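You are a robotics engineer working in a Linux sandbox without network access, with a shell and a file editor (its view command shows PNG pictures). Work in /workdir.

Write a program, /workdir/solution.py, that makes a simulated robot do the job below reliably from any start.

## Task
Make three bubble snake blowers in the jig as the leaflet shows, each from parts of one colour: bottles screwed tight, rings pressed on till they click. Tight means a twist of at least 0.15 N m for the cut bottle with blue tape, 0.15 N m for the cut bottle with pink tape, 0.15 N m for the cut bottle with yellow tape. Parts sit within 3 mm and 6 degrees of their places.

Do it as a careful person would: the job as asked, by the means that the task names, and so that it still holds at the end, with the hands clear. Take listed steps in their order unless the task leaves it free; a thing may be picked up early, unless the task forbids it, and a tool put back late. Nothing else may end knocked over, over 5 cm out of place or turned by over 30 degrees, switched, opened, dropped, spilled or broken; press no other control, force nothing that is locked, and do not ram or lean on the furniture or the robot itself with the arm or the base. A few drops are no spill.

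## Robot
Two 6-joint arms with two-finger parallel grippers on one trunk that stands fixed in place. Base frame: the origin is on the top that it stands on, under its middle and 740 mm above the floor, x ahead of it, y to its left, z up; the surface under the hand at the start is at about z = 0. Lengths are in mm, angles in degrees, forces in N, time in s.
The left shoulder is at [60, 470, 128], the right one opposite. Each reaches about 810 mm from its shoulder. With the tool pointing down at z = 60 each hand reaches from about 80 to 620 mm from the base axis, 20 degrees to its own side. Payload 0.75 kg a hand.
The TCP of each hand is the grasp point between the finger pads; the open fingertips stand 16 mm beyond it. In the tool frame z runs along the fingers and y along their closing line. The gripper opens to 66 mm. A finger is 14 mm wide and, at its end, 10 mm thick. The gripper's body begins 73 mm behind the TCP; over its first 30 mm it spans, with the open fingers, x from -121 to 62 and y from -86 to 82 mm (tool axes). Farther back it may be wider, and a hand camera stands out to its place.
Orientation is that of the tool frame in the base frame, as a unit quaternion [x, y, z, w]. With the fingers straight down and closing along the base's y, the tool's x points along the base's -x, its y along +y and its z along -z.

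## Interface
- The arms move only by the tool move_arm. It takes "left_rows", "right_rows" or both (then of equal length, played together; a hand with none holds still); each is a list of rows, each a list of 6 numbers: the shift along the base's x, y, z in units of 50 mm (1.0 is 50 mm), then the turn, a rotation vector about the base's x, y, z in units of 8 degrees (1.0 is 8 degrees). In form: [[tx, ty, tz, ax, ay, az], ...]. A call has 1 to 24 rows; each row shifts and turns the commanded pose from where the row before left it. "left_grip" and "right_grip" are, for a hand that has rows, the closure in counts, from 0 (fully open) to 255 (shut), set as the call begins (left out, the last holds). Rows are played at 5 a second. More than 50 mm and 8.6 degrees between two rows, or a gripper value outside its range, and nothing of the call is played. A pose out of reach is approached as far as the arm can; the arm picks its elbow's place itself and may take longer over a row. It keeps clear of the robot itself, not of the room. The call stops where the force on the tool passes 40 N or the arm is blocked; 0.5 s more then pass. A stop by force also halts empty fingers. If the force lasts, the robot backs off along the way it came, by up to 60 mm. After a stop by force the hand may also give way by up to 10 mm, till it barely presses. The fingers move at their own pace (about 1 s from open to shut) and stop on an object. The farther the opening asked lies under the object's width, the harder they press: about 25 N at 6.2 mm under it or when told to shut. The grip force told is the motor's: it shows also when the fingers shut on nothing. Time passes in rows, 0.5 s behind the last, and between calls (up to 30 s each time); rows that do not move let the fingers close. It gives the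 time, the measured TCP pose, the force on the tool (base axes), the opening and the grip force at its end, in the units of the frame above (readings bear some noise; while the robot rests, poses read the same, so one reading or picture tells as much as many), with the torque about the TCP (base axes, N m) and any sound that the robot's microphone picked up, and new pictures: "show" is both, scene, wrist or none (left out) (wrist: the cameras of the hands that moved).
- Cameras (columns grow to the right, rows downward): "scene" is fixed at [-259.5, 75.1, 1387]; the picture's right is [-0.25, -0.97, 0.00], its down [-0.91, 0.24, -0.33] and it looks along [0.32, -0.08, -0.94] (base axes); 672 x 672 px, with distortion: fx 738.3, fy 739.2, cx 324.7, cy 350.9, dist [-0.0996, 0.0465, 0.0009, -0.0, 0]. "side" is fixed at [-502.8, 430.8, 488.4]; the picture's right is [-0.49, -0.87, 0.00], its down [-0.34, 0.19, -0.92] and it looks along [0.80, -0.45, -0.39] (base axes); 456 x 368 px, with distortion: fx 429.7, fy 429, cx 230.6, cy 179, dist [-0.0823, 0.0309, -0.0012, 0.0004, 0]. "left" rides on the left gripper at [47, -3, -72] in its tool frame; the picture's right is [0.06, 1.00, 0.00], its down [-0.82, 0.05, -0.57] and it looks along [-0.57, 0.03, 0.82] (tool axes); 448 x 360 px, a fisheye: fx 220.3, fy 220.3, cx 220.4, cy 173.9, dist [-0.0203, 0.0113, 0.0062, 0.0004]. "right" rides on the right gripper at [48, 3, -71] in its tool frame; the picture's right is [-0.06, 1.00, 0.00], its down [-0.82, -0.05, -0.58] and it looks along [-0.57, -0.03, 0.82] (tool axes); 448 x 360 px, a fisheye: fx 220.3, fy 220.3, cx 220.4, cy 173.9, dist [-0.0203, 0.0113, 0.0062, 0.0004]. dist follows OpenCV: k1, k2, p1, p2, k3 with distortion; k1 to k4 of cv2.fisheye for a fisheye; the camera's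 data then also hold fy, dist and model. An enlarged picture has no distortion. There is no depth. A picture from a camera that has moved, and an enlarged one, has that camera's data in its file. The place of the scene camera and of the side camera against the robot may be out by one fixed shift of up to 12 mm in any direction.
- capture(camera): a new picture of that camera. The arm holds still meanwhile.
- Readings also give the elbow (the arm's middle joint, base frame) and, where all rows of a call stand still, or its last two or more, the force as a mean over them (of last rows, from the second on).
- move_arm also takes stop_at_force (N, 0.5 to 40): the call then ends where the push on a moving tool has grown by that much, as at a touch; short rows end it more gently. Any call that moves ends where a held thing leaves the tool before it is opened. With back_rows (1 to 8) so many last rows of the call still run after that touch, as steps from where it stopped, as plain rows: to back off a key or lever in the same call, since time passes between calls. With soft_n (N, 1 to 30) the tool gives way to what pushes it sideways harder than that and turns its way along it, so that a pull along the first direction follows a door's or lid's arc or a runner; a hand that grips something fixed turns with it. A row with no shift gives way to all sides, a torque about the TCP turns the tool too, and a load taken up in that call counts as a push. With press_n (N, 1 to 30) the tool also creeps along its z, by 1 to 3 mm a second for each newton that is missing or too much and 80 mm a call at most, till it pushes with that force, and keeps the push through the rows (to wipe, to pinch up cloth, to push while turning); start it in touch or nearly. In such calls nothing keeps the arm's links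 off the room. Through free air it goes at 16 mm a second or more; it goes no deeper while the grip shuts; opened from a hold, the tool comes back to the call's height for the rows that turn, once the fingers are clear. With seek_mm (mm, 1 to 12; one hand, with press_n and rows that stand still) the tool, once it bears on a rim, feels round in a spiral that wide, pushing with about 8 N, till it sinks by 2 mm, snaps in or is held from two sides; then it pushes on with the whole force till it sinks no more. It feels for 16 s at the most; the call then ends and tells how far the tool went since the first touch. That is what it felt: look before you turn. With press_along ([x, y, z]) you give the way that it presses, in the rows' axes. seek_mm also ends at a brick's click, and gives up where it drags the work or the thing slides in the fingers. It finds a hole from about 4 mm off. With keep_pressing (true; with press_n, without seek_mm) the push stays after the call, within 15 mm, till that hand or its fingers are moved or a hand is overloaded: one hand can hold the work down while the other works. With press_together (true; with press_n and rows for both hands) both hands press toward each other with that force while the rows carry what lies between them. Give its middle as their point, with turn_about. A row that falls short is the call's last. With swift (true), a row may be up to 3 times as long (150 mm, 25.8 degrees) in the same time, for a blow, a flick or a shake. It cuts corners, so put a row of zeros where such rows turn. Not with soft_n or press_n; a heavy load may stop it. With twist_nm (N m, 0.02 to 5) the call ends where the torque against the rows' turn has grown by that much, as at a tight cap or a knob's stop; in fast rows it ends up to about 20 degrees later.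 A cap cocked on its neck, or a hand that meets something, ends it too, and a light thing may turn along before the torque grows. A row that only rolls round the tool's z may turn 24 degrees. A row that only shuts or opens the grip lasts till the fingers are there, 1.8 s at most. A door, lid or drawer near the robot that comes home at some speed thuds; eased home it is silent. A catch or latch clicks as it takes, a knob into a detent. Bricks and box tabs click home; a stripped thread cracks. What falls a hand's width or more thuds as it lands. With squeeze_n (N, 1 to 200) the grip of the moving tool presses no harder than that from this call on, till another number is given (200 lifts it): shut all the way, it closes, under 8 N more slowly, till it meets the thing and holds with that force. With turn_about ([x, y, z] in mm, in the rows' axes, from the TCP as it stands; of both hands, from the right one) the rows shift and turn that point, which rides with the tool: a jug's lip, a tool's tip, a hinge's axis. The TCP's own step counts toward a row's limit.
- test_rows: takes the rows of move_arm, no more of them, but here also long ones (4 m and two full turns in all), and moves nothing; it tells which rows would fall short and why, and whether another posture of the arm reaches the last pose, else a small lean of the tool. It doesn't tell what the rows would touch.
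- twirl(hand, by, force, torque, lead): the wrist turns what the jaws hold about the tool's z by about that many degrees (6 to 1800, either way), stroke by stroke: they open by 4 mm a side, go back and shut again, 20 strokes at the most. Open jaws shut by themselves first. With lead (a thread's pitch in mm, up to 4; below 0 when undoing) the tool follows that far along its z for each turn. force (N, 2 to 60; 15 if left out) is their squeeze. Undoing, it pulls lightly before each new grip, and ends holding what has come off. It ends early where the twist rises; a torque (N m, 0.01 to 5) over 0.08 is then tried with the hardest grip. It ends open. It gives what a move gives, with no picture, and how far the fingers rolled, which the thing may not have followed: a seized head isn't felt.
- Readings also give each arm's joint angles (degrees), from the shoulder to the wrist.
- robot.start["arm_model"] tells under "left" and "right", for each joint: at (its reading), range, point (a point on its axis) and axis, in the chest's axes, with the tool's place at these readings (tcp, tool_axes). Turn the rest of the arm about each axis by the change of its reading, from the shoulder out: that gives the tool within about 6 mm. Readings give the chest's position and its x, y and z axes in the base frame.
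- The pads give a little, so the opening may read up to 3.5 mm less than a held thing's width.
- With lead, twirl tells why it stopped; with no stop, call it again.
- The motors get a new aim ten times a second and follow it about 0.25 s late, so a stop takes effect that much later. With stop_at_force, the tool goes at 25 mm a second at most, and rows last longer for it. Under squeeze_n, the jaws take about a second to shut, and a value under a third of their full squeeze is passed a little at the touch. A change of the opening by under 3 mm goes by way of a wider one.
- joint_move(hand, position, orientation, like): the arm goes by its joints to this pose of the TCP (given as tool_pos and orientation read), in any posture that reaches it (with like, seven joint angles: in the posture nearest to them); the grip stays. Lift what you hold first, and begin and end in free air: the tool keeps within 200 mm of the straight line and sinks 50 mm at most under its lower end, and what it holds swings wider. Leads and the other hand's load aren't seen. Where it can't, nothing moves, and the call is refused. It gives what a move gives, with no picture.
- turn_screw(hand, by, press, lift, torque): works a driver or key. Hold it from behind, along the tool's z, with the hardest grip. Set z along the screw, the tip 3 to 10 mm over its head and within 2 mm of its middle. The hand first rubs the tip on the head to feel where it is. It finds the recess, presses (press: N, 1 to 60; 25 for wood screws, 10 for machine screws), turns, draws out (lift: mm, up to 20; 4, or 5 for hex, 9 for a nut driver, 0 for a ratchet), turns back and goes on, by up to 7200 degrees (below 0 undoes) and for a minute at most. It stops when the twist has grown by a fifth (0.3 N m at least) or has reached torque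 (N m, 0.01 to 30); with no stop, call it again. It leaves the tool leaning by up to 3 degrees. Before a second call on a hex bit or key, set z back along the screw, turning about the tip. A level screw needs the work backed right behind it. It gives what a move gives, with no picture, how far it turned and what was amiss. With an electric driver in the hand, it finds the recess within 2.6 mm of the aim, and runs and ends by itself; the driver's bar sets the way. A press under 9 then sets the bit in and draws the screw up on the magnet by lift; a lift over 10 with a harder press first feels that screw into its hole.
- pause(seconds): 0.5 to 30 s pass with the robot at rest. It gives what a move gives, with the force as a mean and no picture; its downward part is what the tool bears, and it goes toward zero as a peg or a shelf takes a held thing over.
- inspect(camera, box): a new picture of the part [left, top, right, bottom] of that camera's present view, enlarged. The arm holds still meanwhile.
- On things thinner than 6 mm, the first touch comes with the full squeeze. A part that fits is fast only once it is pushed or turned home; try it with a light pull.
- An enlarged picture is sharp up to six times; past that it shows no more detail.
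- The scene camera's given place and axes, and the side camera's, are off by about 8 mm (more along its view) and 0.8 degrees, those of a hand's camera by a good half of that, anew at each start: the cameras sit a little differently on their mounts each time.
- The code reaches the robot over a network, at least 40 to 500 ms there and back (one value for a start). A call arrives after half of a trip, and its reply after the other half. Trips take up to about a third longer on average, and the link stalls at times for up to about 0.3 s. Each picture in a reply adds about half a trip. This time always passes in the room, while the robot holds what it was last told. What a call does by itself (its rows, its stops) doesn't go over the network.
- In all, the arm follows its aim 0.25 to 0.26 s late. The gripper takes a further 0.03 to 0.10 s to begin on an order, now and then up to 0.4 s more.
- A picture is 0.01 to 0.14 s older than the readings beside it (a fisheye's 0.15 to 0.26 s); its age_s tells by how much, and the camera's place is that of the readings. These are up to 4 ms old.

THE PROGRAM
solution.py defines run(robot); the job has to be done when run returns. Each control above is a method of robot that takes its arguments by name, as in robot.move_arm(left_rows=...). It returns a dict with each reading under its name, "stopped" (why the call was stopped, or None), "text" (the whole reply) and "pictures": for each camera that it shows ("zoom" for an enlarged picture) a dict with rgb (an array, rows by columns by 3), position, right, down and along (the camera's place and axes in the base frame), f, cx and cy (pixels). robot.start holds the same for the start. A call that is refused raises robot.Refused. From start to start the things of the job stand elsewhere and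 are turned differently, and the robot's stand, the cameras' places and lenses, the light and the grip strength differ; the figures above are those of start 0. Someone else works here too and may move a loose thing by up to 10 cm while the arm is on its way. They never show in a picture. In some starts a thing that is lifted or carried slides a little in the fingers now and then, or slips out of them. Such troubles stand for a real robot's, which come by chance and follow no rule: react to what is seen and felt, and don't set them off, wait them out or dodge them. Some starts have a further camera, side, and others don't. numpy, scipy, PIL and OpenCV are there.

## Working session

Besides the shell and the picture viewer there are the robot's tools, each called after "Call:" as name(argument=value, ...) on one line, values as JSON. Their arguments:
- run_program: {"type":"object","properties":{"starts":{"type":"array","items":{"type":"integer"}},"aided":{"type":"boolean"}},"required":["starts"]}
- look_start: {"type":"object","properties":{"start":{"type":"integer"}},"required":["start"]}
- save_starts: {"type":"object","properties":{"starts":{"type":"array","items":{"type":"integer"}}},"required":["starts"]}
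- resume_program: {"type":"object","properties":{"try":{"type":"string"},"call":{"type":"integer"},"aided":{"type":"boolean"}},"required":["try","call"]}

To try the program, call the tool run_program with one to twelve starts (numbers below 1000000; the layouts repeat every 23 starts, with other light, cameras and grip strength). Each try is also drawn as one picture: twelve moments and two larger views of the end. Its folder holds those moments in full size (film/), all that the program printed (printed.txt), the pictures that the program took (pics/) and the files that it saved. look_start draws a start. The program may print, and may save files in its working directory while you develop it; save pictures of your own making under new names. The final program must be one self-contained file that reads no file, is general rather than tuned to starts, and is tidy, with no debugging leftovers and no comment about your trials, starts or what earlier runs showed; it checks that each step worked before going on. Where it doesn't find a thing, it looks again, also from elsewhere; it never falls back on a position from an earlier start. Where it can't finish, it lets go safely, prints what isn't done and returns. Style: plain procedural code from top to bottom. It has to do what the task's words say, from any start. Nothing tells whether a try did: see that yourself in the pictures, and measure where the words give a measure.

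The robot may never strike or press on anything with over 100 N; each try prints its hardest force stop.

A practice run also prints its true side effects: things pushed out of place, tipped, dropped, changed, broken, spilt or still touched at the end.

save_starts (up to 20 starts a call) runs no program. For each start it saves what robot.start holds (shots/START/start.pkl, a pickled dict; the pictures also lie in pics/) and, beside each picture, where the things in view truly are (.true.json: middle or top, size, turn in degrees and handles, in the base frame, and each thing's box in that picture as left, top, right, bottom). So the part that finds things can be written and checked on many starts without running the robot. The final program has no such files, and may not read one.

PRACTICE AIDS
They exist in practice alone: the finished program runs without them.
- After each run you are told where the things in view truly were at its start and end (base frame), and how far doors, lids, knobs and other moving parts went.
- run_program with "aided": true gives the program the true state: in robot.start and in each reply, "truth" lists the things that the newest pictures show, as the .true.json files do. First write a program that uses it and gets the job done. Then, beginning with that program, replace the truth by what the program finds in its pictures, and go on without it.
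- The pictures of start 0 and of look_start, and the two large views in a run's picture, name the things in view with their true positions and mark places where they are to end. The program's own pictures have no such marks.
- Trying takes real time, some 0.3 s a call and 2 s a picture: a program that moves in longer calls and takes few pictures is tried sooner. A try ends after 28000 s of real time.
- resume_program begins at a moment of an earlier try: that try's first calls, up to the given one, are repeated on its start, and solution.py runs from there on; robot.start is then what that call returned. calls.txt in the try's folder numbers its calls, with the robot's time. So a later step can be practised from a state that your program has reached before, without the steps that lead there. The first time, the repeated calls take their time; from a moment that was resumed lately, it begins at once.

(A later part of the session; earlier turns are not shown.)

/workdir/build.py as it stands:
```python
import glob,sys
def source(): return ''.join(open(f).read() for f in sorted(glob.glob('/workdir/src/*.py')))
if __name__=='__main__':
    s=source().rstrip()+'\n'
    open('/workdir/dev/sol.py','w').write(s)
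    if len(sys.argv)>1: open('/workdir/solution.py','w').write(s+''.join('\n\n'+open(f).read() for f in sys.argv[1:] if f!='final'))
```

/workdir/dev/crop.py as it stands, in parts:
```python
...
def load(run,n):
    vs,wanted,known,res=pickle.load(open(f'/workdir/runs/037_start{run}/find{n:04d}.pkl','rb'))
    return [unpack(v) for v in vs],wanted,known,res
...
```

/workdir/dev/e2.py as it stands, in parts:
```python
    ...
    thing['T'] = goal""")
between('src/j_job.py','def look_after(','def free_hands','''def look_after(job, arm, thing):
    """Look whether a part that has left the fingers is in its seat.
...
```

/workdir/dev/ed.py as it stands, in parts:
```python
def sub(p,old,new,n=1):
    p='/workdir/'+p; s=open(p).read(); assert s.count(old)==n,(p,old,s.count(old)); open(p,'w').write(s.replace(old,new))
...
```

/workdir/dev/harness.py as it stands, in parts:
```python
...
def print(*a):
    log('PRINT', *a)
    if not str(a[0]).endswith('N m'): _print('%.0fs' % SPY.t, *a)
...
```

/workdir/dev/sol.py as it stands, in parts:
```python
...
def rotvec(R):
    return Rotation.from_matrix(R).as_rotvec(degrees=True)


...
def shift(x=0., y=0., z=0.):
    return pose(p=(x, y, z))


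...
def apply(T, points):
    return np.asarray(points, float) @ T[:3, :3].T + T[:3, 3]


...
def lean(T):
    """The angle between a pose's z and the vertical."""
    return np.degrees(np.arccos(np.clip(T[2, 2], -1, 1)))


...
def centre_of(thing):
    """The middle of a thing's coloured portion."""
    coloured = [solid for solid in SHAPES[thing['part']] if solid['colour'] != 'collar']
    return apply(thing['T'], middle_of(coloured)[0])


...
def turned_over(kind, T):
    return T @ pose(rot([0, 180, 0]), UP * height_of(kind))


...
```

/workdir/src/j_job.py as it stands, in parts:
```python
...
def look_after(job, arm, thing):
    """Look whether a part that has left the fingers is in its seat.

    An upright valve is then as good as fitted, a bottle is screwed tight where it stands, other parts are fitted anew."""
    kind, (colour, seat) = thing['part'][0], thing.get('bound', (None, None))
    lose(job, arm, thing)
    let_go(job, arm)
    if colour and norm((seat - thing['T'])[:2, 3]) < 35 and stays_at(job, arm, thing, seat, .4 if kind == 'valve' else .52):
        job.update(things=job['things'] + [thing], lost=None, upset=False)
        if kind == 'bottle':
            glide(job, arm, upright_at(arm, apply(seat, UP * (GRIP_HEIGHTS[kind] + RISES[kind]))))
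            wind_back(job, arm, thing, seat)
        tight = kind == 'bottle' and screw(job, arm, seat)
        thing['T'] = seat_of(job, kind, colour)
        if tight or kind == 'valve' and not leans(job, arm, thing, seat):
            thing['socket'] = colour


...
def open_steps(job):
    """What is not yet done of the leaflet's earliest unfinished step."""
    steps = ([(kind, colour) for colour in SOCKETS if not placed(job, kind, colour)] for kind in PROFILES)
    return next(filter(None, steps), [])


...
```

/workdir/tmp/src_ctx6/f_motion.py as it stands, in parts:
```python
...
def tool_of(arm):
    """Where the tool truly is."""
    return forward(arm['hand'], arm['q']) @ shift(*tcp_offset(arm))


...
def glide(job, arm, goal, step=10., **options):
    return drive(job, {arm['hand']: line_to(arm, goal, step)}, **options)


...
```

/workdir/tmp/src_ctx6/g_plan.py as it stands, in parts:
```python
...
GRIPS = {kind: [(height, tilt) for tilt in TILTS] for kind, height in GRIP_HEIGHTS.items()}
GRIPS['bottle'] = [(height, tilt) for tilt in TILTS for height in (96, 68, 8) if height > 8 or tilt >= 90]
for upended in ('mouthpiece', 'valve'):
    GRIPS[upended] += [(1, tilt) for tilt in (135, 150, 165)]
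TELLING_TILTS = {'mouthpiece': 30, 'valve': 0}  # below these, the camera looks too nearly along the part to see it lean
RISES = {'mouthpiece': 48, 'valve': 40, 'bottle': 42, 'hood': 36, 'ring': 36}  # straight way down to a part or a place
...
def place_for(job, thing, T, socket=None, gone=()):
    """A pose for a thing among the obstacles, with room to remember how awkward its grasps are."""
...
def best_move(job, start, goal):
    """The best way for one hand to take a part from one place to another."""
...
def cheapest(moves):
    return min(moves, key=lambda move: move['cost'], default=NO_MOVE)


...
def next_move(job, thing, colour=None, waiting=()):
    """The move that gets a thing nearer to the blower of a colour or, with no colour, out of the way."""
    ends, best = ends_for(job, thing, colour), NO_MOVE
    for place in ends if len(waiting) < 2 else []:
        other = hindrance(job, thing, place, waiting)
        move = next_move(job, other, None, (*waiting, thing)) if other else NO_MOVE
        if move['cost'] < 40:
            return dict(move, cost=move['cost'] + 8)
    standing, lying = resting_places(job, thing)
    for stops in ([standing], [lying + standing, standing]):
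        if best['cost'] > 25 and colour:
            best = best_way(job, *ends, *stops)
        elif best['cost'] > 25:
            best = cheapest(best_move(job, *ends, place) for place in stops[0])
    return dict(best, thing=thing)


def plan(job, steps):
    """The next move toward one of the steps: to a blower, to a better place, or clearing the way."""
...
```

```bash
cd /workdir && for s in 318 319 320; do echo == $s; sed -n '/DROP.*hood/,$p' runs/041_start$s/log.txt | grep -E "DROP|PLAN|FOUND|fit0|STAYS|PRINT" | cut -c1-420 | head -13; done
```

```text
== 318
DROP blue hood pull
    PLAN ('hood', 'yellow') at [ 489.2 -258.6   -0.9] lean [0. 0.] yaw -0.0 cost 2.2 right tilt 0 socket yellow -> [302.8 -54.3 139.4] lean [0.  0.1] yaw 39.7 cpu 249
    fit0552 pick hood-yellow ok n2 sup 0.40 match 0.97 moved [-0.5  2.  -0.2] [ 0.  -0.3  0. ] -> [ 488.7 -256.6   -1.1] lean [-0.3 -0. ] yaw 0.0 TRUE [ 491 -258   11] tilt 0 err [-2.3  1.4 -1.1]
DROP yellow hood sight_seat [329. -29. 199.]
PRINT the held thing left the tool 1
    FOUND of 5: pink hood [ 514. -134.   12.] l0 m1.58; pink ring [ 152. -194.    9.] l0 m1.42; yellow ring [ 322. -249.    7.] l0 m1.38; yellow hood [352.  -3.  27.] l11 m1.40; blue ring [396. -15.   4.] l0 m1.15
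    PLAN ('hood', 'pink') at [ 513.7 -133.6    0.9] lean [0. 0.] yaw -6.2 cost 4.3 right tilt 30 socket pink -> [302.7  50.7 139.3] lean [0.  0.1] yaw 30.0 cpu 324
    fit0581 pick hood-pink ok n2 sup 0.38 match 0.96 moved [-0.   2.  -1.5] [-0.9  1.1  2.4] -> [ 513.7 -131.6   -0.6] lean [1. 1.] yaw -3.8 TRUE [ 517 -133   11] tilt 0 err [-3.1  1.6 -0.6]
    fit0597 sight_seat bottle-pink ok n10 sup 0.24 match 0.42 moved [-3.2 -0.5  2.3] [-0.1  0.8 -0.4] -> [299.5  50.1  45.6] lean [0.8 0.1] yaw 89.6 TRUE [305  50 103] tilt 0 err [-4.7  0.2  0.6]
    fit0602 measure_in_hand hood-pink ok n2 sup 0.37 match 0.96 moved [0.5 1.3 2.4] [ 1.2 -0.5  0.2] -> [298.5  51.1 180.5] lean [-0.4 -1.3] yaw 30.5 TRUE [302  51 190] tilt 2 err [-3.6 -0.2  1.5]
    fit0612 stays_at hood-pink ok n2 sup 0.43 match 0.95 moved [ 1.  -0.5  0.3] [-1.1  1.1 -0.4] -> [300.6  49.7 141.9] lean [1.2 1.1] yaw 29.6 TRUE [304  50 152] tilt 0 err [-3.2 -0.1  0.9]
    STAYS True pink hood
    PLAN ('hood', 'yellow') at [354.1  -3.6  16.4] lean [-11.1   1.3] yaw 0.8 cost 13.9 left tilt 35 socket yellow -> [302.8 -54.3 139.4] lean [0.  0.1] yaw 139.7 cpu 338
== 319
DROP blue hood sight_seat [281.  13. 195.]
PRINT the held thing left the tool 1
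    FOUND of 6: yellow hood [ 439. -481.    9.] l0 m1.69; pink hood [ 419. -128.   10.] l0 m1.68; blue ring [ 290. -477.    3.] l0 m1.55; pink ring [  84. -142.    6.] l0 m1.44; yellow ring [ 293. -300.    8.] l0 m1.38; blue hood [237.  29.  21.] l25 m1.44
    PLAN ('hood', 'yellow') at [ 439.2 -481.3   -1.6] lean [0. 0.] yaw -5.2 cost 2.3 right tilt 0 socket yellow -> [ 301.6 -105.1  139.4] lean [ 0.  -0.1] yaw 56.2 cpu 254
    fit0512 pick hood-yellow ok n2 sup 0.41 match 0.96 moved [-2.3  0.4  2. ] [-0.  -0.5 -0.2] -> [ 437.  -480.9    0.4] lean [-0.5  0. ] yaw -5.4 TRUE [ 445 -477   11] tilt 0 err [-8.1 -3.9  0.4]
    fit0528 sight_seat bottle-yellow ok n2 sup 0.32 match 0.04 moved [-0.1 -2.5  2.9] [0.2 0.  0.3] -> [ 301.5 -107.4   46.3] lean [ 0.  -0.3] yaw 36.4 TRUE [ 305 -105  103] tilt 0 err [-3.5 -2.7  1.3]
    fit0533 measure_in_hand hood-yellow ok n2 sup 0.45 match 0.97 moved [0.2 2.2 1.4] [ 2.4 -1.8  0.1] -> [ 301.5 -106.2  181.6] lean [-2.3 -3.2] yaw 56.5 TRUE [ 306 -103  192] tilt 1 err [-4.9 -3.8  0.6]
    fit0544 stays_at hood-yellow ok n2 sup 0.47 match 0.96 moved [-0.8 -0.6 -0.5] [ 2.  -1.4 -0.5] -> [ 300.7 -108.1  141.8] lean [-1.4 -2.1] yaw 55.7 TRUE [ 305 -105  152] tilt 0 err [-4.5 -3.5  0.8]
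    STAYS True yellow hood
    PLAN ('hood', 'pink') at [ 418.8 -128.    -0.6] lean [0. 0.] yaw 1.4 cost 2.8 right tilt 15 socket pink -> [302.2  -0.1 139.6] lean [ 0.  -0.1] yaw 49.7 cpu 260
    fit0549 pick hood-pink ok n2 sup 0.37 match 0.97 moved [-1.6 -1.4  2.3] [ 0.3 -0.7  0.2] -> [ 417.2 -129.5    1.7] lean [-0.7 -0.3] yaw 1.6 TRUE [ 422 -126   11] tilt 0 err [-5.  -3.5  1.7]
    fit0559 sight_seat bottle-pink ok n2 sup 0.34 match 0.23 moved [ 0.  -2.   4.2] [ 0.5  0.1 -0.4] -> [302.2  -1.9  47.9] lean [ 0.2 -0.6] yaw 89.3 TRUE [305   0 103] tilt 0 err [-2.6 -2.5  2.9]
    fit0564 measure_in_hand hood-pink ok n2 sup 0.41 match 0.96 moved [-0.4  0.6  0.9] [ 1.8 -1.   0.2] -> [301.8  -0.9 184.6] lean [-1.7 -2.9] yaw 49.8 TRUE [304   2 194] tilt 1 err [-2.6 -3.5  1.6]
== 320
DROP pink hood bring_over [302. -96. 164.]
PRINT the held thing left the tool 1
    fit0604 stays_at hood-pink ok n2 sup 0.63 match 0.96 moved [-0.2  0.3  0.1] [0.7 1.4 0.8] -> [301.7 -95.9 139.2] lean [ 1.5 -0.7] yaw 77.6 TRUE [ 305 -100  152] tilt 0 err [-3.   4.  -1.8]
    STAYS True pink hood
    PLAN ('hood', 'blue') at [ 204.1 -457.7   -0.4] lean [0. 0.] yaw -7.9 cost 3.5 right tilt 15 socket blue -> [300.5   7.8 139.4] lean [0.1 0. ] yaw -169.1 cpu 250
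    fit0609 pick hood-blue ok n2 sup 0.52 match 0.96 moved [-0.   1.2 -1.1] [ 0.1 -0.2 -0.6] -> [ 204.1 -456.6   -1.5] lean [-0.2 -0.1] yaw -8.5 TRUE [ 202 -459   11] tilt 0 err [ 2.   2.4 -1.5]
    fit0622 sight_seat bottle-blue ok n10 sup 0.22 match 0.02 moved [-0.2  0.1  1.1] [ 0.2  0.5 -0.2] -> [300.2   7.8  44.5] lean [ 0.6 -0.2] yaw 30.7 TRUE [305   5 103] tilt 0 err [-4.2  2.6 -0.5]
    fit0626 measure_in_hand hood-blue ok n2 sup 0.71 match 0.98 moved [ 0.4  0.6 -0.5] [-0.3  1.8 -1. ] -> [301.4  11.5 166.1] lean [1.8 0.6] yaw -170.2 TRUE [305  10 180] tilt 1 err [-3.2  1.6 -3. ]
    fit0637 stays_at hood-blue ok n2 sup 0.71 match 0.98 moved [ 0.5 -1.6 -2.3] [-0.2  0.6 -0.2] -> [300.8   6.3 138.2] lean [0.7 0.3] yaw -169.3 TRUE [304   4 152] tilt 0 err [-3.1  2.3 -2.8]
    STAYS True blue hood
    PLAN none
PRINT no way to fit a hood
    FOUND of 4: pink hood [302. -97. 151.] l0 m1.59; blue ring [ 549. -389.    6.] l0 m1.42; yellow ring [ 340. -340.    5.] l0 m1.32; pink ring [ 461. -245.    7.] l0 m1.19
```

```bash
cd /workdir && for s in 318 319; do echo == $s; sed -n '/DROP.*hood sight/,$p' runs/041_start$s/log.txt | grep -E "DROP|PLAN|FOUND|fit0|STAYS|PRINT" | cut -c1-260 | tail -n +$([ $s = 318 ] && echo 9 || echo 15) | head -8; done; echo == 316;  sed -n '/DROP.*hood/,$p' runs/041_start316/log.txt | grep -E "DROP|PLAN|PRINT|fit.*(pick|set_down)" | cut -c1-200 | sed 's/moved.*->//' | head -50
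```

```text
== 318
    STAYS True pink hood
    PLAN ('hood', 'yellow') at [354.1  -3.6  16.4] lean [-11.1   1.3] yaw 0.8 cost 13.9 left tilt 35 socket yellow -> [302.8 -54.3 139.4] lean [0.  0.1] yaw 139.7 cpu 338
    fit0620 pick hood-yellow ok n2 sup 0.37 match 0.89 moved [-2.6  1.5 26.3] [   1.4 -179.2    5.4] -> [351.5  -2.1  42.7] lean [10.4 -1.9] yaw -179.2 TRUE [355  -4  25] tilt 177 err [-1.5  1.6  6.9]
    PLAN none
PRINT no way to fit a hood
    FOUND of 4: pink ring [ 152. -194.    9.] l0 m1.44; yellow ring [ 322. -249.    7.] l0 m1.38; yellow hood [354.  -3.  25.] l175 m1.38; blue ring [395. -18.   6.] l0 m1.12
    PLAN none
PRINT no way to fit a hood
== 319
    PLAN ('hood', 'blue') at [241.2  29.6  11. ] lean [-24.1  -2.5] yaw -178.1 cost 3.2 left tilt 25 socket blue -> [302.8 104.9 139.8] lean [ 0.  -0.1] yaw -96.3 cpu 265
    fit0583 pick hood-blue ok n10 sup 0.21 match 0.90 moved [-6.4  0.9 24.3] [   6.9 -170.4   -6.1] -> [234.7  30.4  35.2] lean [15.4  2.9] yaw 1.2 TRUE [241  29  18] tilt 165 err [-3.3  2.   6.7]
    PLAN none
PRINT no way to fit a hood
    FOUND of 4: blue ring [ 290. -477.    3.] l0 m1.54; blue hood [238.  29.  18.] l162 m1.51; pink ring [  84. -142.    6.] l0 m1.44; yellow ring [ 293. -300.    7.] l0 m1.28
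    PLAN none
PRINT no way to fit a hood
    FOUND of 4: blue ring [ 290. -477.    2.] l0 m1.50; pink ring [  84. -142.    6.] l0 m1.44; yellow ring [ 293. -299.    7.] l0 m1.23; blue hood [238.  30.  18.] l163 m1.48
== 316
DROP yellow hood sight_seat [ 272. -102.  200.]
PRINT the held thing left the tool 1
    PLAN ('hood', 'yellow') at [ 243.6 -104.5   27.4] lean [-5.9 -7.6] yaw 0.2 cost 3.4 right tilt 18 socket yellow -> [ 312.3 -104.7  139.3] lean [-0. -0.] yaw -124.7 cpu 262
    fit0559 pick hood-yellow ok n2 sup 0.44 match 0.89  [ 240.7 -109.    50.2] lean [5.7 5.5] yaw -179.5 TRUE [ 236 -105   34] tilt 180 err [ 5.8 -3.   
    PLAN ('hood', 'blue') at [ 118.5 -335.7   -1.3] lean [0. 0.] yaw -4.4 cost 7.0 right tilt 30 socket blue -> [312.  105.3 139.4] lean [-0. -0.] yaw 150.1 cpu 313
    fit0586 pick hood-blue ok n2 sup 0.55 match 0.96  [ 116.5 -335.8   -1.2] lean [ 0. -0.] yaw -4.6 TRUE [ 111 -334   11] tilt 0 err [ 5.5 -1.8 -1.2]
DROP blue hood pull
    PLAN ('hood', 'yellow') at [ 242.1 -105.5   46.6] lean [4.  1.1] yaw 166.0 cost 18.1 right tilt 48 socket None -> [159.5 125.5  27.5] lean [28.6 49.6] yaw 141.8 cpu 370
    fit0642 pick hood-yellow ok n2 sup 0.46 match 0.96  [ 240.5 -107.7   44.5] lean [0.3 0.5] yaw 166.0 TRUE [ 236 -105   34] tilt 180 err [ 4.5 -2.6 -0.5]
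    fit0666 set_down hood-yellow ok n2 sup 0.44 match 0.96  [157.9 125.7  28.1] lean [28.2 49.8] yaw 141.5 TRUE [159 137  27] tilt 93 err [ 4.3 -1.7  0.5]
    PLAN ('hood', 'pink') at [ 237.5 -102.1   -0.4] lean [0. 0.] yaw 1.3 cost 3.9 right tilt 15 socket pink -> [312.2   0.3 139.3] lean [-0. -0.] yaw 130.1 cpu 402
    fit0694 pick hood-pink ok n2 sup 0.49 match 0.97  [ 237.1 -105.     0.3] lean [-0.5  0. ] yaw 4.0 TRUE [ 231 -102   11] tilt 0 err [ 6.  -3.   0.3]
    PLAN ('hood', 'yellow') at [159.9 128.7  27.2] lean [28.4 49.7] yaw 143.1 cost 9.0 left tilt 48 socket yellow -> [ 312.3 -104.7  139.3] lean [-0. -0.] yaw 115.3 cpu 406
    fit0726 pick hood-yellow ok n2 sup 0.49 match 0.96  [159.7 128.9  29.2] lean [28.3 49.7] yaw 144.6 TRUE [159 137  27] tilt 93 err [6.2 1.5 1.8]
    PLAN ('ring', 'yellow') at [ 436.7 -248.4    0.3] lean [0. 0.] yaw -11.2 cost 2.7 right tilt 0 socket yellow -> [ 312.3 -104.7  150.3] lean [-0. -0.] yaw -24.7 cpu 414
    fit0762 pick ring-yellow ok n10 sup 0.50 match 0.81  [ 435.2 -248.6    0.4] lean [0.2 0.1] yaw -12.0 TRUE [ 428 -247    7] tilt 0 err [ 7.2 -1.6  0.3]
    PLAN ('ring', 'pink') at [ 330.7 -452.8   -1.9] lean [0. 0.] yaw -2.4 cost 5.0 right tilt 15 socket pink -> [312.2   0.3 150.3] lean [-0. -0.] yaw 70.1 cpu 426
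    fit0791 pick ring-pink ok n10 sup 0.45 match 0.86  [ 329.1 -452.4    1.1] lean [0.4 0. ] yaw -0.0 TRUE [ 322 -451    7] tilt 0 err [ 7.1 -1.4  1. ]
DROP pink ring sight_seat [ 375. -136.  188.]
PRINT the held thing left the tool 0
    PLAN ('ring', 'pink') at [393.8 -70.3  -1.4] lean [ 6.7 -2.5] yaw 1.4 cost 6.4 right tilt 22 socket pink -> [312.2   0.3 150.3] lean [-0. -0.] yaw -129.9 cpu 456
    fit0819 pick ring-pink ok n10 sup 0.39 match 0.78  [394.5 -73.3   0.1] lean [ 1.3 -0. ] yaw 1.3 TRUE [387 -72   7] tilt 180 err [ 7.7 -1.3 -0. ]
PRINT the pink ring has shifted in the fingers
    fit0849 set_down ring-pink ok n10 sup 0.48 match 0.75  [150.3   1.2  -0.4] lean [-0.3 -0.2] yaw 98.9 TRUE [145   3   7] tilt 180 err [ 5.3 -1.8 -0.5]
    PLAN ('ring', 'pink') at [150.3   1.2  -0.4] lean [0. 0.] yaw 98.9 cost 3.6 left tilt 15 socket pink -> [312.2   0.3 150.3] lean [-0. -0.] yaw 110.1 cpu 475
    fit0856 pick ring-pink ok n10 sup 0.39 match 0.70  [151.8   2.8   1.9] lean [ 0.3 -0.4] yaw 99.1 TRUE [145   3   7] tilt 180 err [ 6.9 -0.3  1.8]
PRINT the pink ring does not go home
    fit0944 set_down ring-pink ok n10 sup 0.40 match 0.65  [135.5  72.2   2.1] lean [ 0.3 -0.5] yaw 99.0 
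    PLAN ('ring', 'pink') at [135.5  72.2   2.1] lean [0. 0.] yaw 99.0 cost 3.1 left tilt 15 socket pink -> [312.2   0.3 150.3] lean [-0. -0.] yaw 150.1 cpu 521
    fit0948 pick ring-pink ok n10 sup 0.40 match 0.67  [135.2  72.3   1.9] lean [ 0.4 -0.4] yaw 101.6 
PRINT the pink ring does not go home
    fit1037 set_down ring-pink ok n10 sup 0.39 match 0.66  [133.5 -75.6   2.4] lean [ 0.5 -0.1] yaw 108.9 TRUE [126 -75   7] tilt 180 err [ 7.6 -0.6  2.3]
    PLAN ('ring', 'pink') at [133.5 -75.6   2.4] lean [0. 0.] yaw 108.9 cost 3.3 right tilt 15 socket pink -> [312.2   0.3 150.3] lean [-0. -0.] yaw 50.1 cpu 563
    fit1044 pick ring-pink ok n10 sup 0.42 match 0.66  [132.3 -77.3   0.6] lean [-0.3  0.3] yaw 110.3 TRUE [126 -75   7] tilt 180 err [ 6.3 -2.2  0.5]
PRINT the pink ring does not go home
    fit1141 set_down ring-pink ok n10 sup 0.42 match 0.66  [164.  135.6  -0.4] lean [-0.5 -0.3] yaw 96.9 TRUE [158 137   7] tilt 180 err [ 6.  -1.5 -0.5]
    PLAN ('ring', 'pink') at [164.  135.6  -0.4] lean [0. 0.] yaw 96.9 cost 4.3 left tilt 15 socket pink -> [312.2   0.3 150.3] lean [-0. -0.] yaw 50.1 cpu 604
    fit1149 pick ring-pink ok n10 sup 0.39 match 0.69  [165.4 137.    1.2] lean [ 0.5 -0.1] yaw 103.3 TRUE [158 137   7] tilt 180 err [ 7.4 -0.1  1.1]
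PRINT the pink ring does not go home
    fit1249 set_down ring-pink ok n10 sup 0.39 match 0.67  [133.2 -74.4   2.6] lean [ 0.5 -0.4] yaw 79.0 
PRINT Not done: blue ring, pink ring
```

```bash
cd /workdir && show(){ L=$(grep -n "PRINT $2" runs/$1/log.txt | sed -n ${3:-1}p | cut -d: -f1); P=$(head -$L runs/$1/log.txt | grep -n "PLAN" | tail -1 | cut -d: -f1); echo "== $1"; sed -n "${P}p" runs/$1/log.txt | cut -c1-200; sed -n "$((P+1)),${L}p" runs/$1/log.txt | tail -${4:-12} | grep -v "zoom<" | cut -c1-215 | sed 's/Tq\[[^]]*\]//; s/_rows//'; }; show 041_start316 "the fingers did not get down" 1 16; show 041_start322 "the fingers did not get down" 1 16; show 041_start321 "the fingers did not close" 1 14;  show 041_start320 "the blue mouthpiece has" 1 8
```

```text
== 041_start316
    PLAN ('mouthpiece', 'blue') at [208.9 449.4  -1.5] lean [0. 0.] yaw 10.5 cost 7.6 left tilt 15 socket blue -> [312.1 105.3  11.7] lean [-0. -0.] yaw 90.1 cpu 92
    fit0051 pick mouthpiece-blue ok n2 sup 0.61 match 0.97 moved [ 0.2 -1.8  0.6] [-0.1 -0.   0.6] -> [209.1 447.6  -0.9] lean [-0.   0.1] yaw 11.1 TRUE [203 447  22] tilt 0 err [ 6.1  0.7 -1. ]
#52 153s settle<pick  left=2  | [203.8 442.9  91.2] F[0 1 3]  w52.9 g0  
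    settle miss [ 0.9 -0.2  1.9] [ 0.3  0.4 -0. ]
#53 155s settle<pick  left=5  | [201.8 442.4  63.6] F[0 0 3]  w52.9 g0  
#54 156s settle<pick  left=2  | [201.6 442.4  63.4] F[1 0 4]  w52.9 g0  
#55 157s settle<pick  left=2  | [201.5 442.4  63.3] F[ 0 -1  4]  w52.9 g0  
#56 158s settle<pick  left=2  | [201.4 442.3  63.2] F[0 0 4]  w52.9 g0  
#57 159s settle<pick  left=2  | [201.3 442.3  63.1] F[0 0 2]  w52.9 g0  
#58 160s settle<pick  left=2  | [201.2 442.3  63.1] F[0 0 3]  w52.9 g0  
#59 162s settle<pick  left=2  | [201.1 442.3  63.1] F[ 0 -1  2]  w52.9 g0  
#60 163s settle<pick  left=2  | [201.  442.3  63. ] F[0 1 2]  w52.9 g0  
#61 164s settle<pick  left=2  | [200.9 442.3  62.9] F[0 1 2]  w52.9 g0  
    settle miss [-2.1 -0.8  9.5] [-0.1  0.5  0.1]
#62 166s lift<pick  left=7  | [204.  442.1 111.2] F[ 1 -1 -4]  w52.9 g0  
PRINT the fingers did not get down round the blue mouthpiece
== 041_start322
    PLAN ('bottle', 'blue') at [489.9 260.1  -0.5] lean [0. 0.] yaw -0.2 cost 5.1 left tilt 0 socket blue -> [307.4   7.2  43.5] lean [-0.  0.] yaw 170.4 cpu 158
    fit0244 pick bottle-blue ok n10 sup 0.20 match 0.43 moved [-1.5 -1.3  0.7] [-0.5  0.  -0.1] -> [488.5 258.8   0.2] lean [0.  0.5] yaw -0.3 TRUE [488 256  58] tilt 0 err [0.5 3.3 0.2]
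#245 410s settle<pick  left=2  | [490.6 256.3 137.8] F[ 1 -2  4]  w65.8 g0  
    settle miss [-0.7  0.5  1.3] [0.1 0.5 0.2]
#246 411s settle<pick  left=4  | [490.5 256.7 111.3] F[ 2 -1  4]  w65.8 g0  
#247 412s settle<pick  left=1  | [490.4 257.1 105.6] F[2 0 4]  w65.8 g0  
#248 413s settle<pick  left=1  | [490.6 257.1 103.6] F[-3  2  1]  w65.8 g0  
#249 413s settle<pick  left=1  | [490.2 255.8 100.6] F[ 3 -2  3]  w65.8 g0  
#250 414s settle<pick  left=3  | [490.1 255.2 114. ] F[ 0  0 -4]  w65.8 g0  
#251 415s settle<pick  left=1  | [489.7 256.6 104.8] F[ 5 -2  2]  w65.8 g0  
#252 416s settle<pick  left=1  | [489.8 256.5 103.3] F[-9  5 -1]  w65.8 g0  
#253 417s settle<pick  left=1  | [491.1 255.8 103. ] F[-6  3  0]  w65.8 g0  
#254 418s settle<pick  left=2  | [492.9 254.9 117.3] F[ 0  1 -5]  w65.8 g0  
    settle miss [ 1.6 -0.8 10.8] [-0.2 -0.4 -0. ]
#255 420s lift<pick  left=6  | [494.1 254.3 159.5] F[ 1  0 -5]  w65.8 g0  
PRINT the fingers did not get down round the blue bottle
== 041_start321
    PLAN ('mouthpiece', 'yellow') at [328.8 623.3   0.1] lean [0. 0.] yaw 18.0 cost 5.6 left tilt 15 socket yellow -> [307.5  -7.7  11.9] lean [-0.1 -0. ] yaw -90.4 cpu 237
#21 145s travel<travel  left=8  | [322.7 621.9 109.3] F[2 0 3]  w53.4 g0  
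#22 146s travel<travel  left=2  | [324.5 623.6  96.2] F[-4 -2  0]  w53.4 g0  
    travel miss [-1.2 -0.7 -2.1]
    fit0024 pick mouthpiece-yellow ok n10 sup 0.38 match 0.82 moved [ 0.1  2.7 -6.8] [-0.6 -1.   3.8] -> [328.9 626.1  -6.7] lean [-1.1  0.6] yaw 21.8 TRUE [321 625  22] tilt 0 err [ 7.5  1.3 -6.8]
#25 150s settle<pick  left=2  | [323.9 627.   81.9] F[1 0 4]  w53.4 g0  
    settle miss [-0.5 -0.3  2.6] [0.1 0.4 0.1]
#26 152s settle<pick  left=5  | [323.8 627.   51.7] F[2 1 3]  w53.4 g0  
#27 153s settle<pick  left=1  | [323.  627.4  44.3] F[1 0 4]  w53.4 g0  
#28 154s settle<pick  left=1  | [323.5 627.6  42.2] F[0 0 3]  w53.4 g0  
    settle miss [-0.8  0.7 -1. ] [-0.3  0.   0.1]
#29 155s set_fingers<take_hold  left=1 squeeze_n=20 left_grip=255  | [323.4 627.6  42. ] F[0 1 3]  w38.0 g19  
PRINT the fingers did not close on the yellow mouthpiece
== 041_start320
    PLAN ('mouthpiece', 'blue') at [231.1  20.7  -0.3] lean [0. 0.] yaw -15.3 cost 5.7 right tilt 15 socket blue -> [300.3   7.7  11.7] lean [0.1 0. ] yaw 30.9 cpu 58
    fit0061 sight_seat socket ok n5 sup 0.34 match 0.00 moved [-0.7  1.  -0.2] [ 0.  -0.1  0. ] -> [299.6   8.7  -1.1] lean [-0.  0.] yaw 30.9 
#62 145s travel<travel  right=3  | [312.6   4.3 115. ] F[ 6 11  1]  w36.7 g20  
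    travel miss [4.5 1.6 3.3]
#63 146s measure_in_hand<bring_over  right=1  | [312.4   4.3 115. ] F[ 6 11  1]  w36.7 g19  
    fit0065 measure_in_hand mouthpiece-blue ok n2 sup 0.59 match 0.95 moved [ 0.9 -1.5  6.6] [-0.4 -0.8 10.7] -> [305.2   9.1  67.4] lean [-0.9  0. ] yaw 41.2 TRUE [310   4  91] tilt 1 err [-5.2  5.1 -1.7]
PRINT the blue mouthpiece has shifted in the fingers
```

```bash
cd /workdir && sed -n '/^def settle/,/^def set_fingers/p' src/f_motion.py | head -48
```

```text
def settle(job, arm, goal, point=(0, 0, 0), within=.8):
    """Come down in ever shorter steps till a point that rides with the tool is where the goal puts it.

    The hand turns back up only where it is far too low, which keeps the joints' play taken up.
    Where it meets something on the way, it stays just above that."""
    for _ in range(9):
        miss = apply(tool_of(arm), point) - apply(goal, point)
        twist = norm(rotvec(goal[:3, :3] @ tool_of(arm)[:3, :3].T))
        if push_of(arm) > FRICTION:
            goal = shift(z=max(0, miss[2] + 1.5)) @ goal
            glide(job, arm, goal, 7)
        elif miss[2] < -max(3, 2.5 * within):
            glide(job, arm, shift(z=10) @ goal, 7)
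        elif max(norm(miss[:2]), twist / 1.2, miss[2] / 1.3) < within:
            return
        else:
            glide(job, arm, shift(z=min(miss[2], .25 * miss[2])) @ goal, 7)


def travel(job, arm, goal, **options):
    """Go by a free way to the tool pose or the joint angles goal.

    The arm sags on its way, so it goes with its shoulder raised and comes down most of that at the end."""
    q = goal if np.ndim(goal) == 1 else reaching(arm, goal)
    path, shoulder = route(job, arm, q), np.eye(6)[1]
    if len(path) > 3:
        drive(job, {arm['hand']: [point - min(2, .7 * k) * shoulder for k, point in enumerate(path, 1)]})
        path = between(arm['q'], q, 12)
    return drive(job, {arm['hand']: [point - .4 * shoulder for point in path]}, **options)


def vantage(job, arm, tool, pivot):
    """Joint angles to look from, or None: the tool leans about the pivot till it is in reach, and rises till it has room."""
    room, axis = room_gauge(job, arm), unit(np.cross(UP, SHOULDER * [1, SIDE[arm['hand']], 1] - pivot))
    for rise, angle in itertools.product(range(0, 140, 15), range(0, 50, 4)):
        q = joints_for(arm, nudge(tool, np.r_[rise * UP, angle * axis], pivot))
        if q is not None and q[2] > 35 and room(q) > 12:
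            return q
    return None


def set_fingers(job, arm, width, squeeze=200, **options):
```

```bash
cd /workdir/dev && cat > e3.py <<'E'
from ed import *
sub('src/f_motion.py',"""    for _ in range(9):
        miss = apply(tool_of(arm), point) - apply(goal, point)
        twist = norm(rotvec(goal[:3, :3] @ tool_of(arm)[:3, :3].T))
""","""    for steps_left in range(9, -1, -1):
        miss = apply(tool_of(arm), point) - apply(goal, point)
        twist, too_low = norm(rotvec(goal[:3, :3] @ tool_of(arm)[:3, :3].T)), miss[2] < -max(3, 2.5 * within)
""")
sub('src/f_motion.py',"""        elif miss[2] < -max(3, 2.5 * within):
            glide(job, arm, shift(z=10) @ goal, 7)
        elif max(norm""","""        elif too_low and steps_left > 2:
            glide(job, arm, shift(z=10) @ goal, 7)
        elif too_low or max(norm""")
sub('src/g_plan.py',"""for upended in ('mouthpiece', 'valve'):
    GRIPS[upended] += [(1, tilt) for tilt in (135, 150, 165)]
""","""GRIPS['hood'] += [(11, tilt) for tilt in (150, 165, 180)]
for upended in ('mouthpiece', 'valve'):
    GRIPS[upended] += [(1, tilt) for tilt in (135, 150, 165)]
""")
sub('src/g_plan.py',"""            best = cheapest(best_move(job, *ends, place) for place in stops[0])
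""","""            best = cheapest(best_move(job, *ends, place) for place in stops[0])
    if np.isinf(best['cost']) and lean(thing['T']) > 135:  # first to where there is room to turn it over
        best = cheapest(best_move(job, ends[0], place_for(job, thing, turned_over(place['kind'], place['T']))) for place in standing)
""")
sub('src/j_job.py',"""    An upright valve is then as good as fitted, a bottle is screwed tight where it stands, other parts are fitted anew.""","""    A hood or an upright valve is then as good as fitted, a bottle is screwed tight where it stands.""")
sub('src/j_job.py',"""        if tight or kind == 'valve' and""","""        if tight or kind == 'hood' or kind == 'valve' and""")
E
python3 e3.py; cat > t38.py <<'E'
from data import *
import time
s=('318','319')[int(sys.argv[1])]
f=sorted(glob.glob(f'/workdir/runs/041_start{s}/ck_*.pkl'),key=lambda f:int(f.split('_')[-1][:-4]))[-1]
job,n=pickle.load(open(f,'rb'))
for k in range(3):
    t=time.time(); m=plan(job,open_steps(job)); 
    if np.isinf(m['cost']): print(s,'none'); break
    print(s,m['thing']['part'],centre_of(m['thing']).round(),round(lean(m['thing']['T'])),'->',m['goal'][:3,3].round(),round(lean(m['goal'])),m['socket'],m['arm']['hand'],'tilt',round(180-lean(m['thing']['T']@m['grasp'])),'cost %.1f'%m['cost'],'%.0fs'%(time.time()-t))
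    m['thing']['T']=m['goal']
    if m['socket']: break
E
bash both.sh t38.py
```

```text
318 ('hood', 'yellow') [354.  -4.  25.] 173 -> [ 400. -395.   27.] 93 None right tilt 23 cost 26.7 5s
318 ('hood', 'yellow') [ 405. -405.   27.] 93 -> [303. -54. 139.] 0 yellow right tilt 48 cost 8.0 1s
319 ('hood', 'blue') [238.  29.  18.] 164 -> [175. 200.  27.] 93 None left tilt 42 cost 21.4 7s
319 ('hood', 'blue') [180. 210.  27.] 93 -> [303. 105. 140.] 0 blue left tilt 48 cost 8.4 1s
```

```bash
cd /workdir && python3 build.py dev/harness.py
```

```text
(no output)
```

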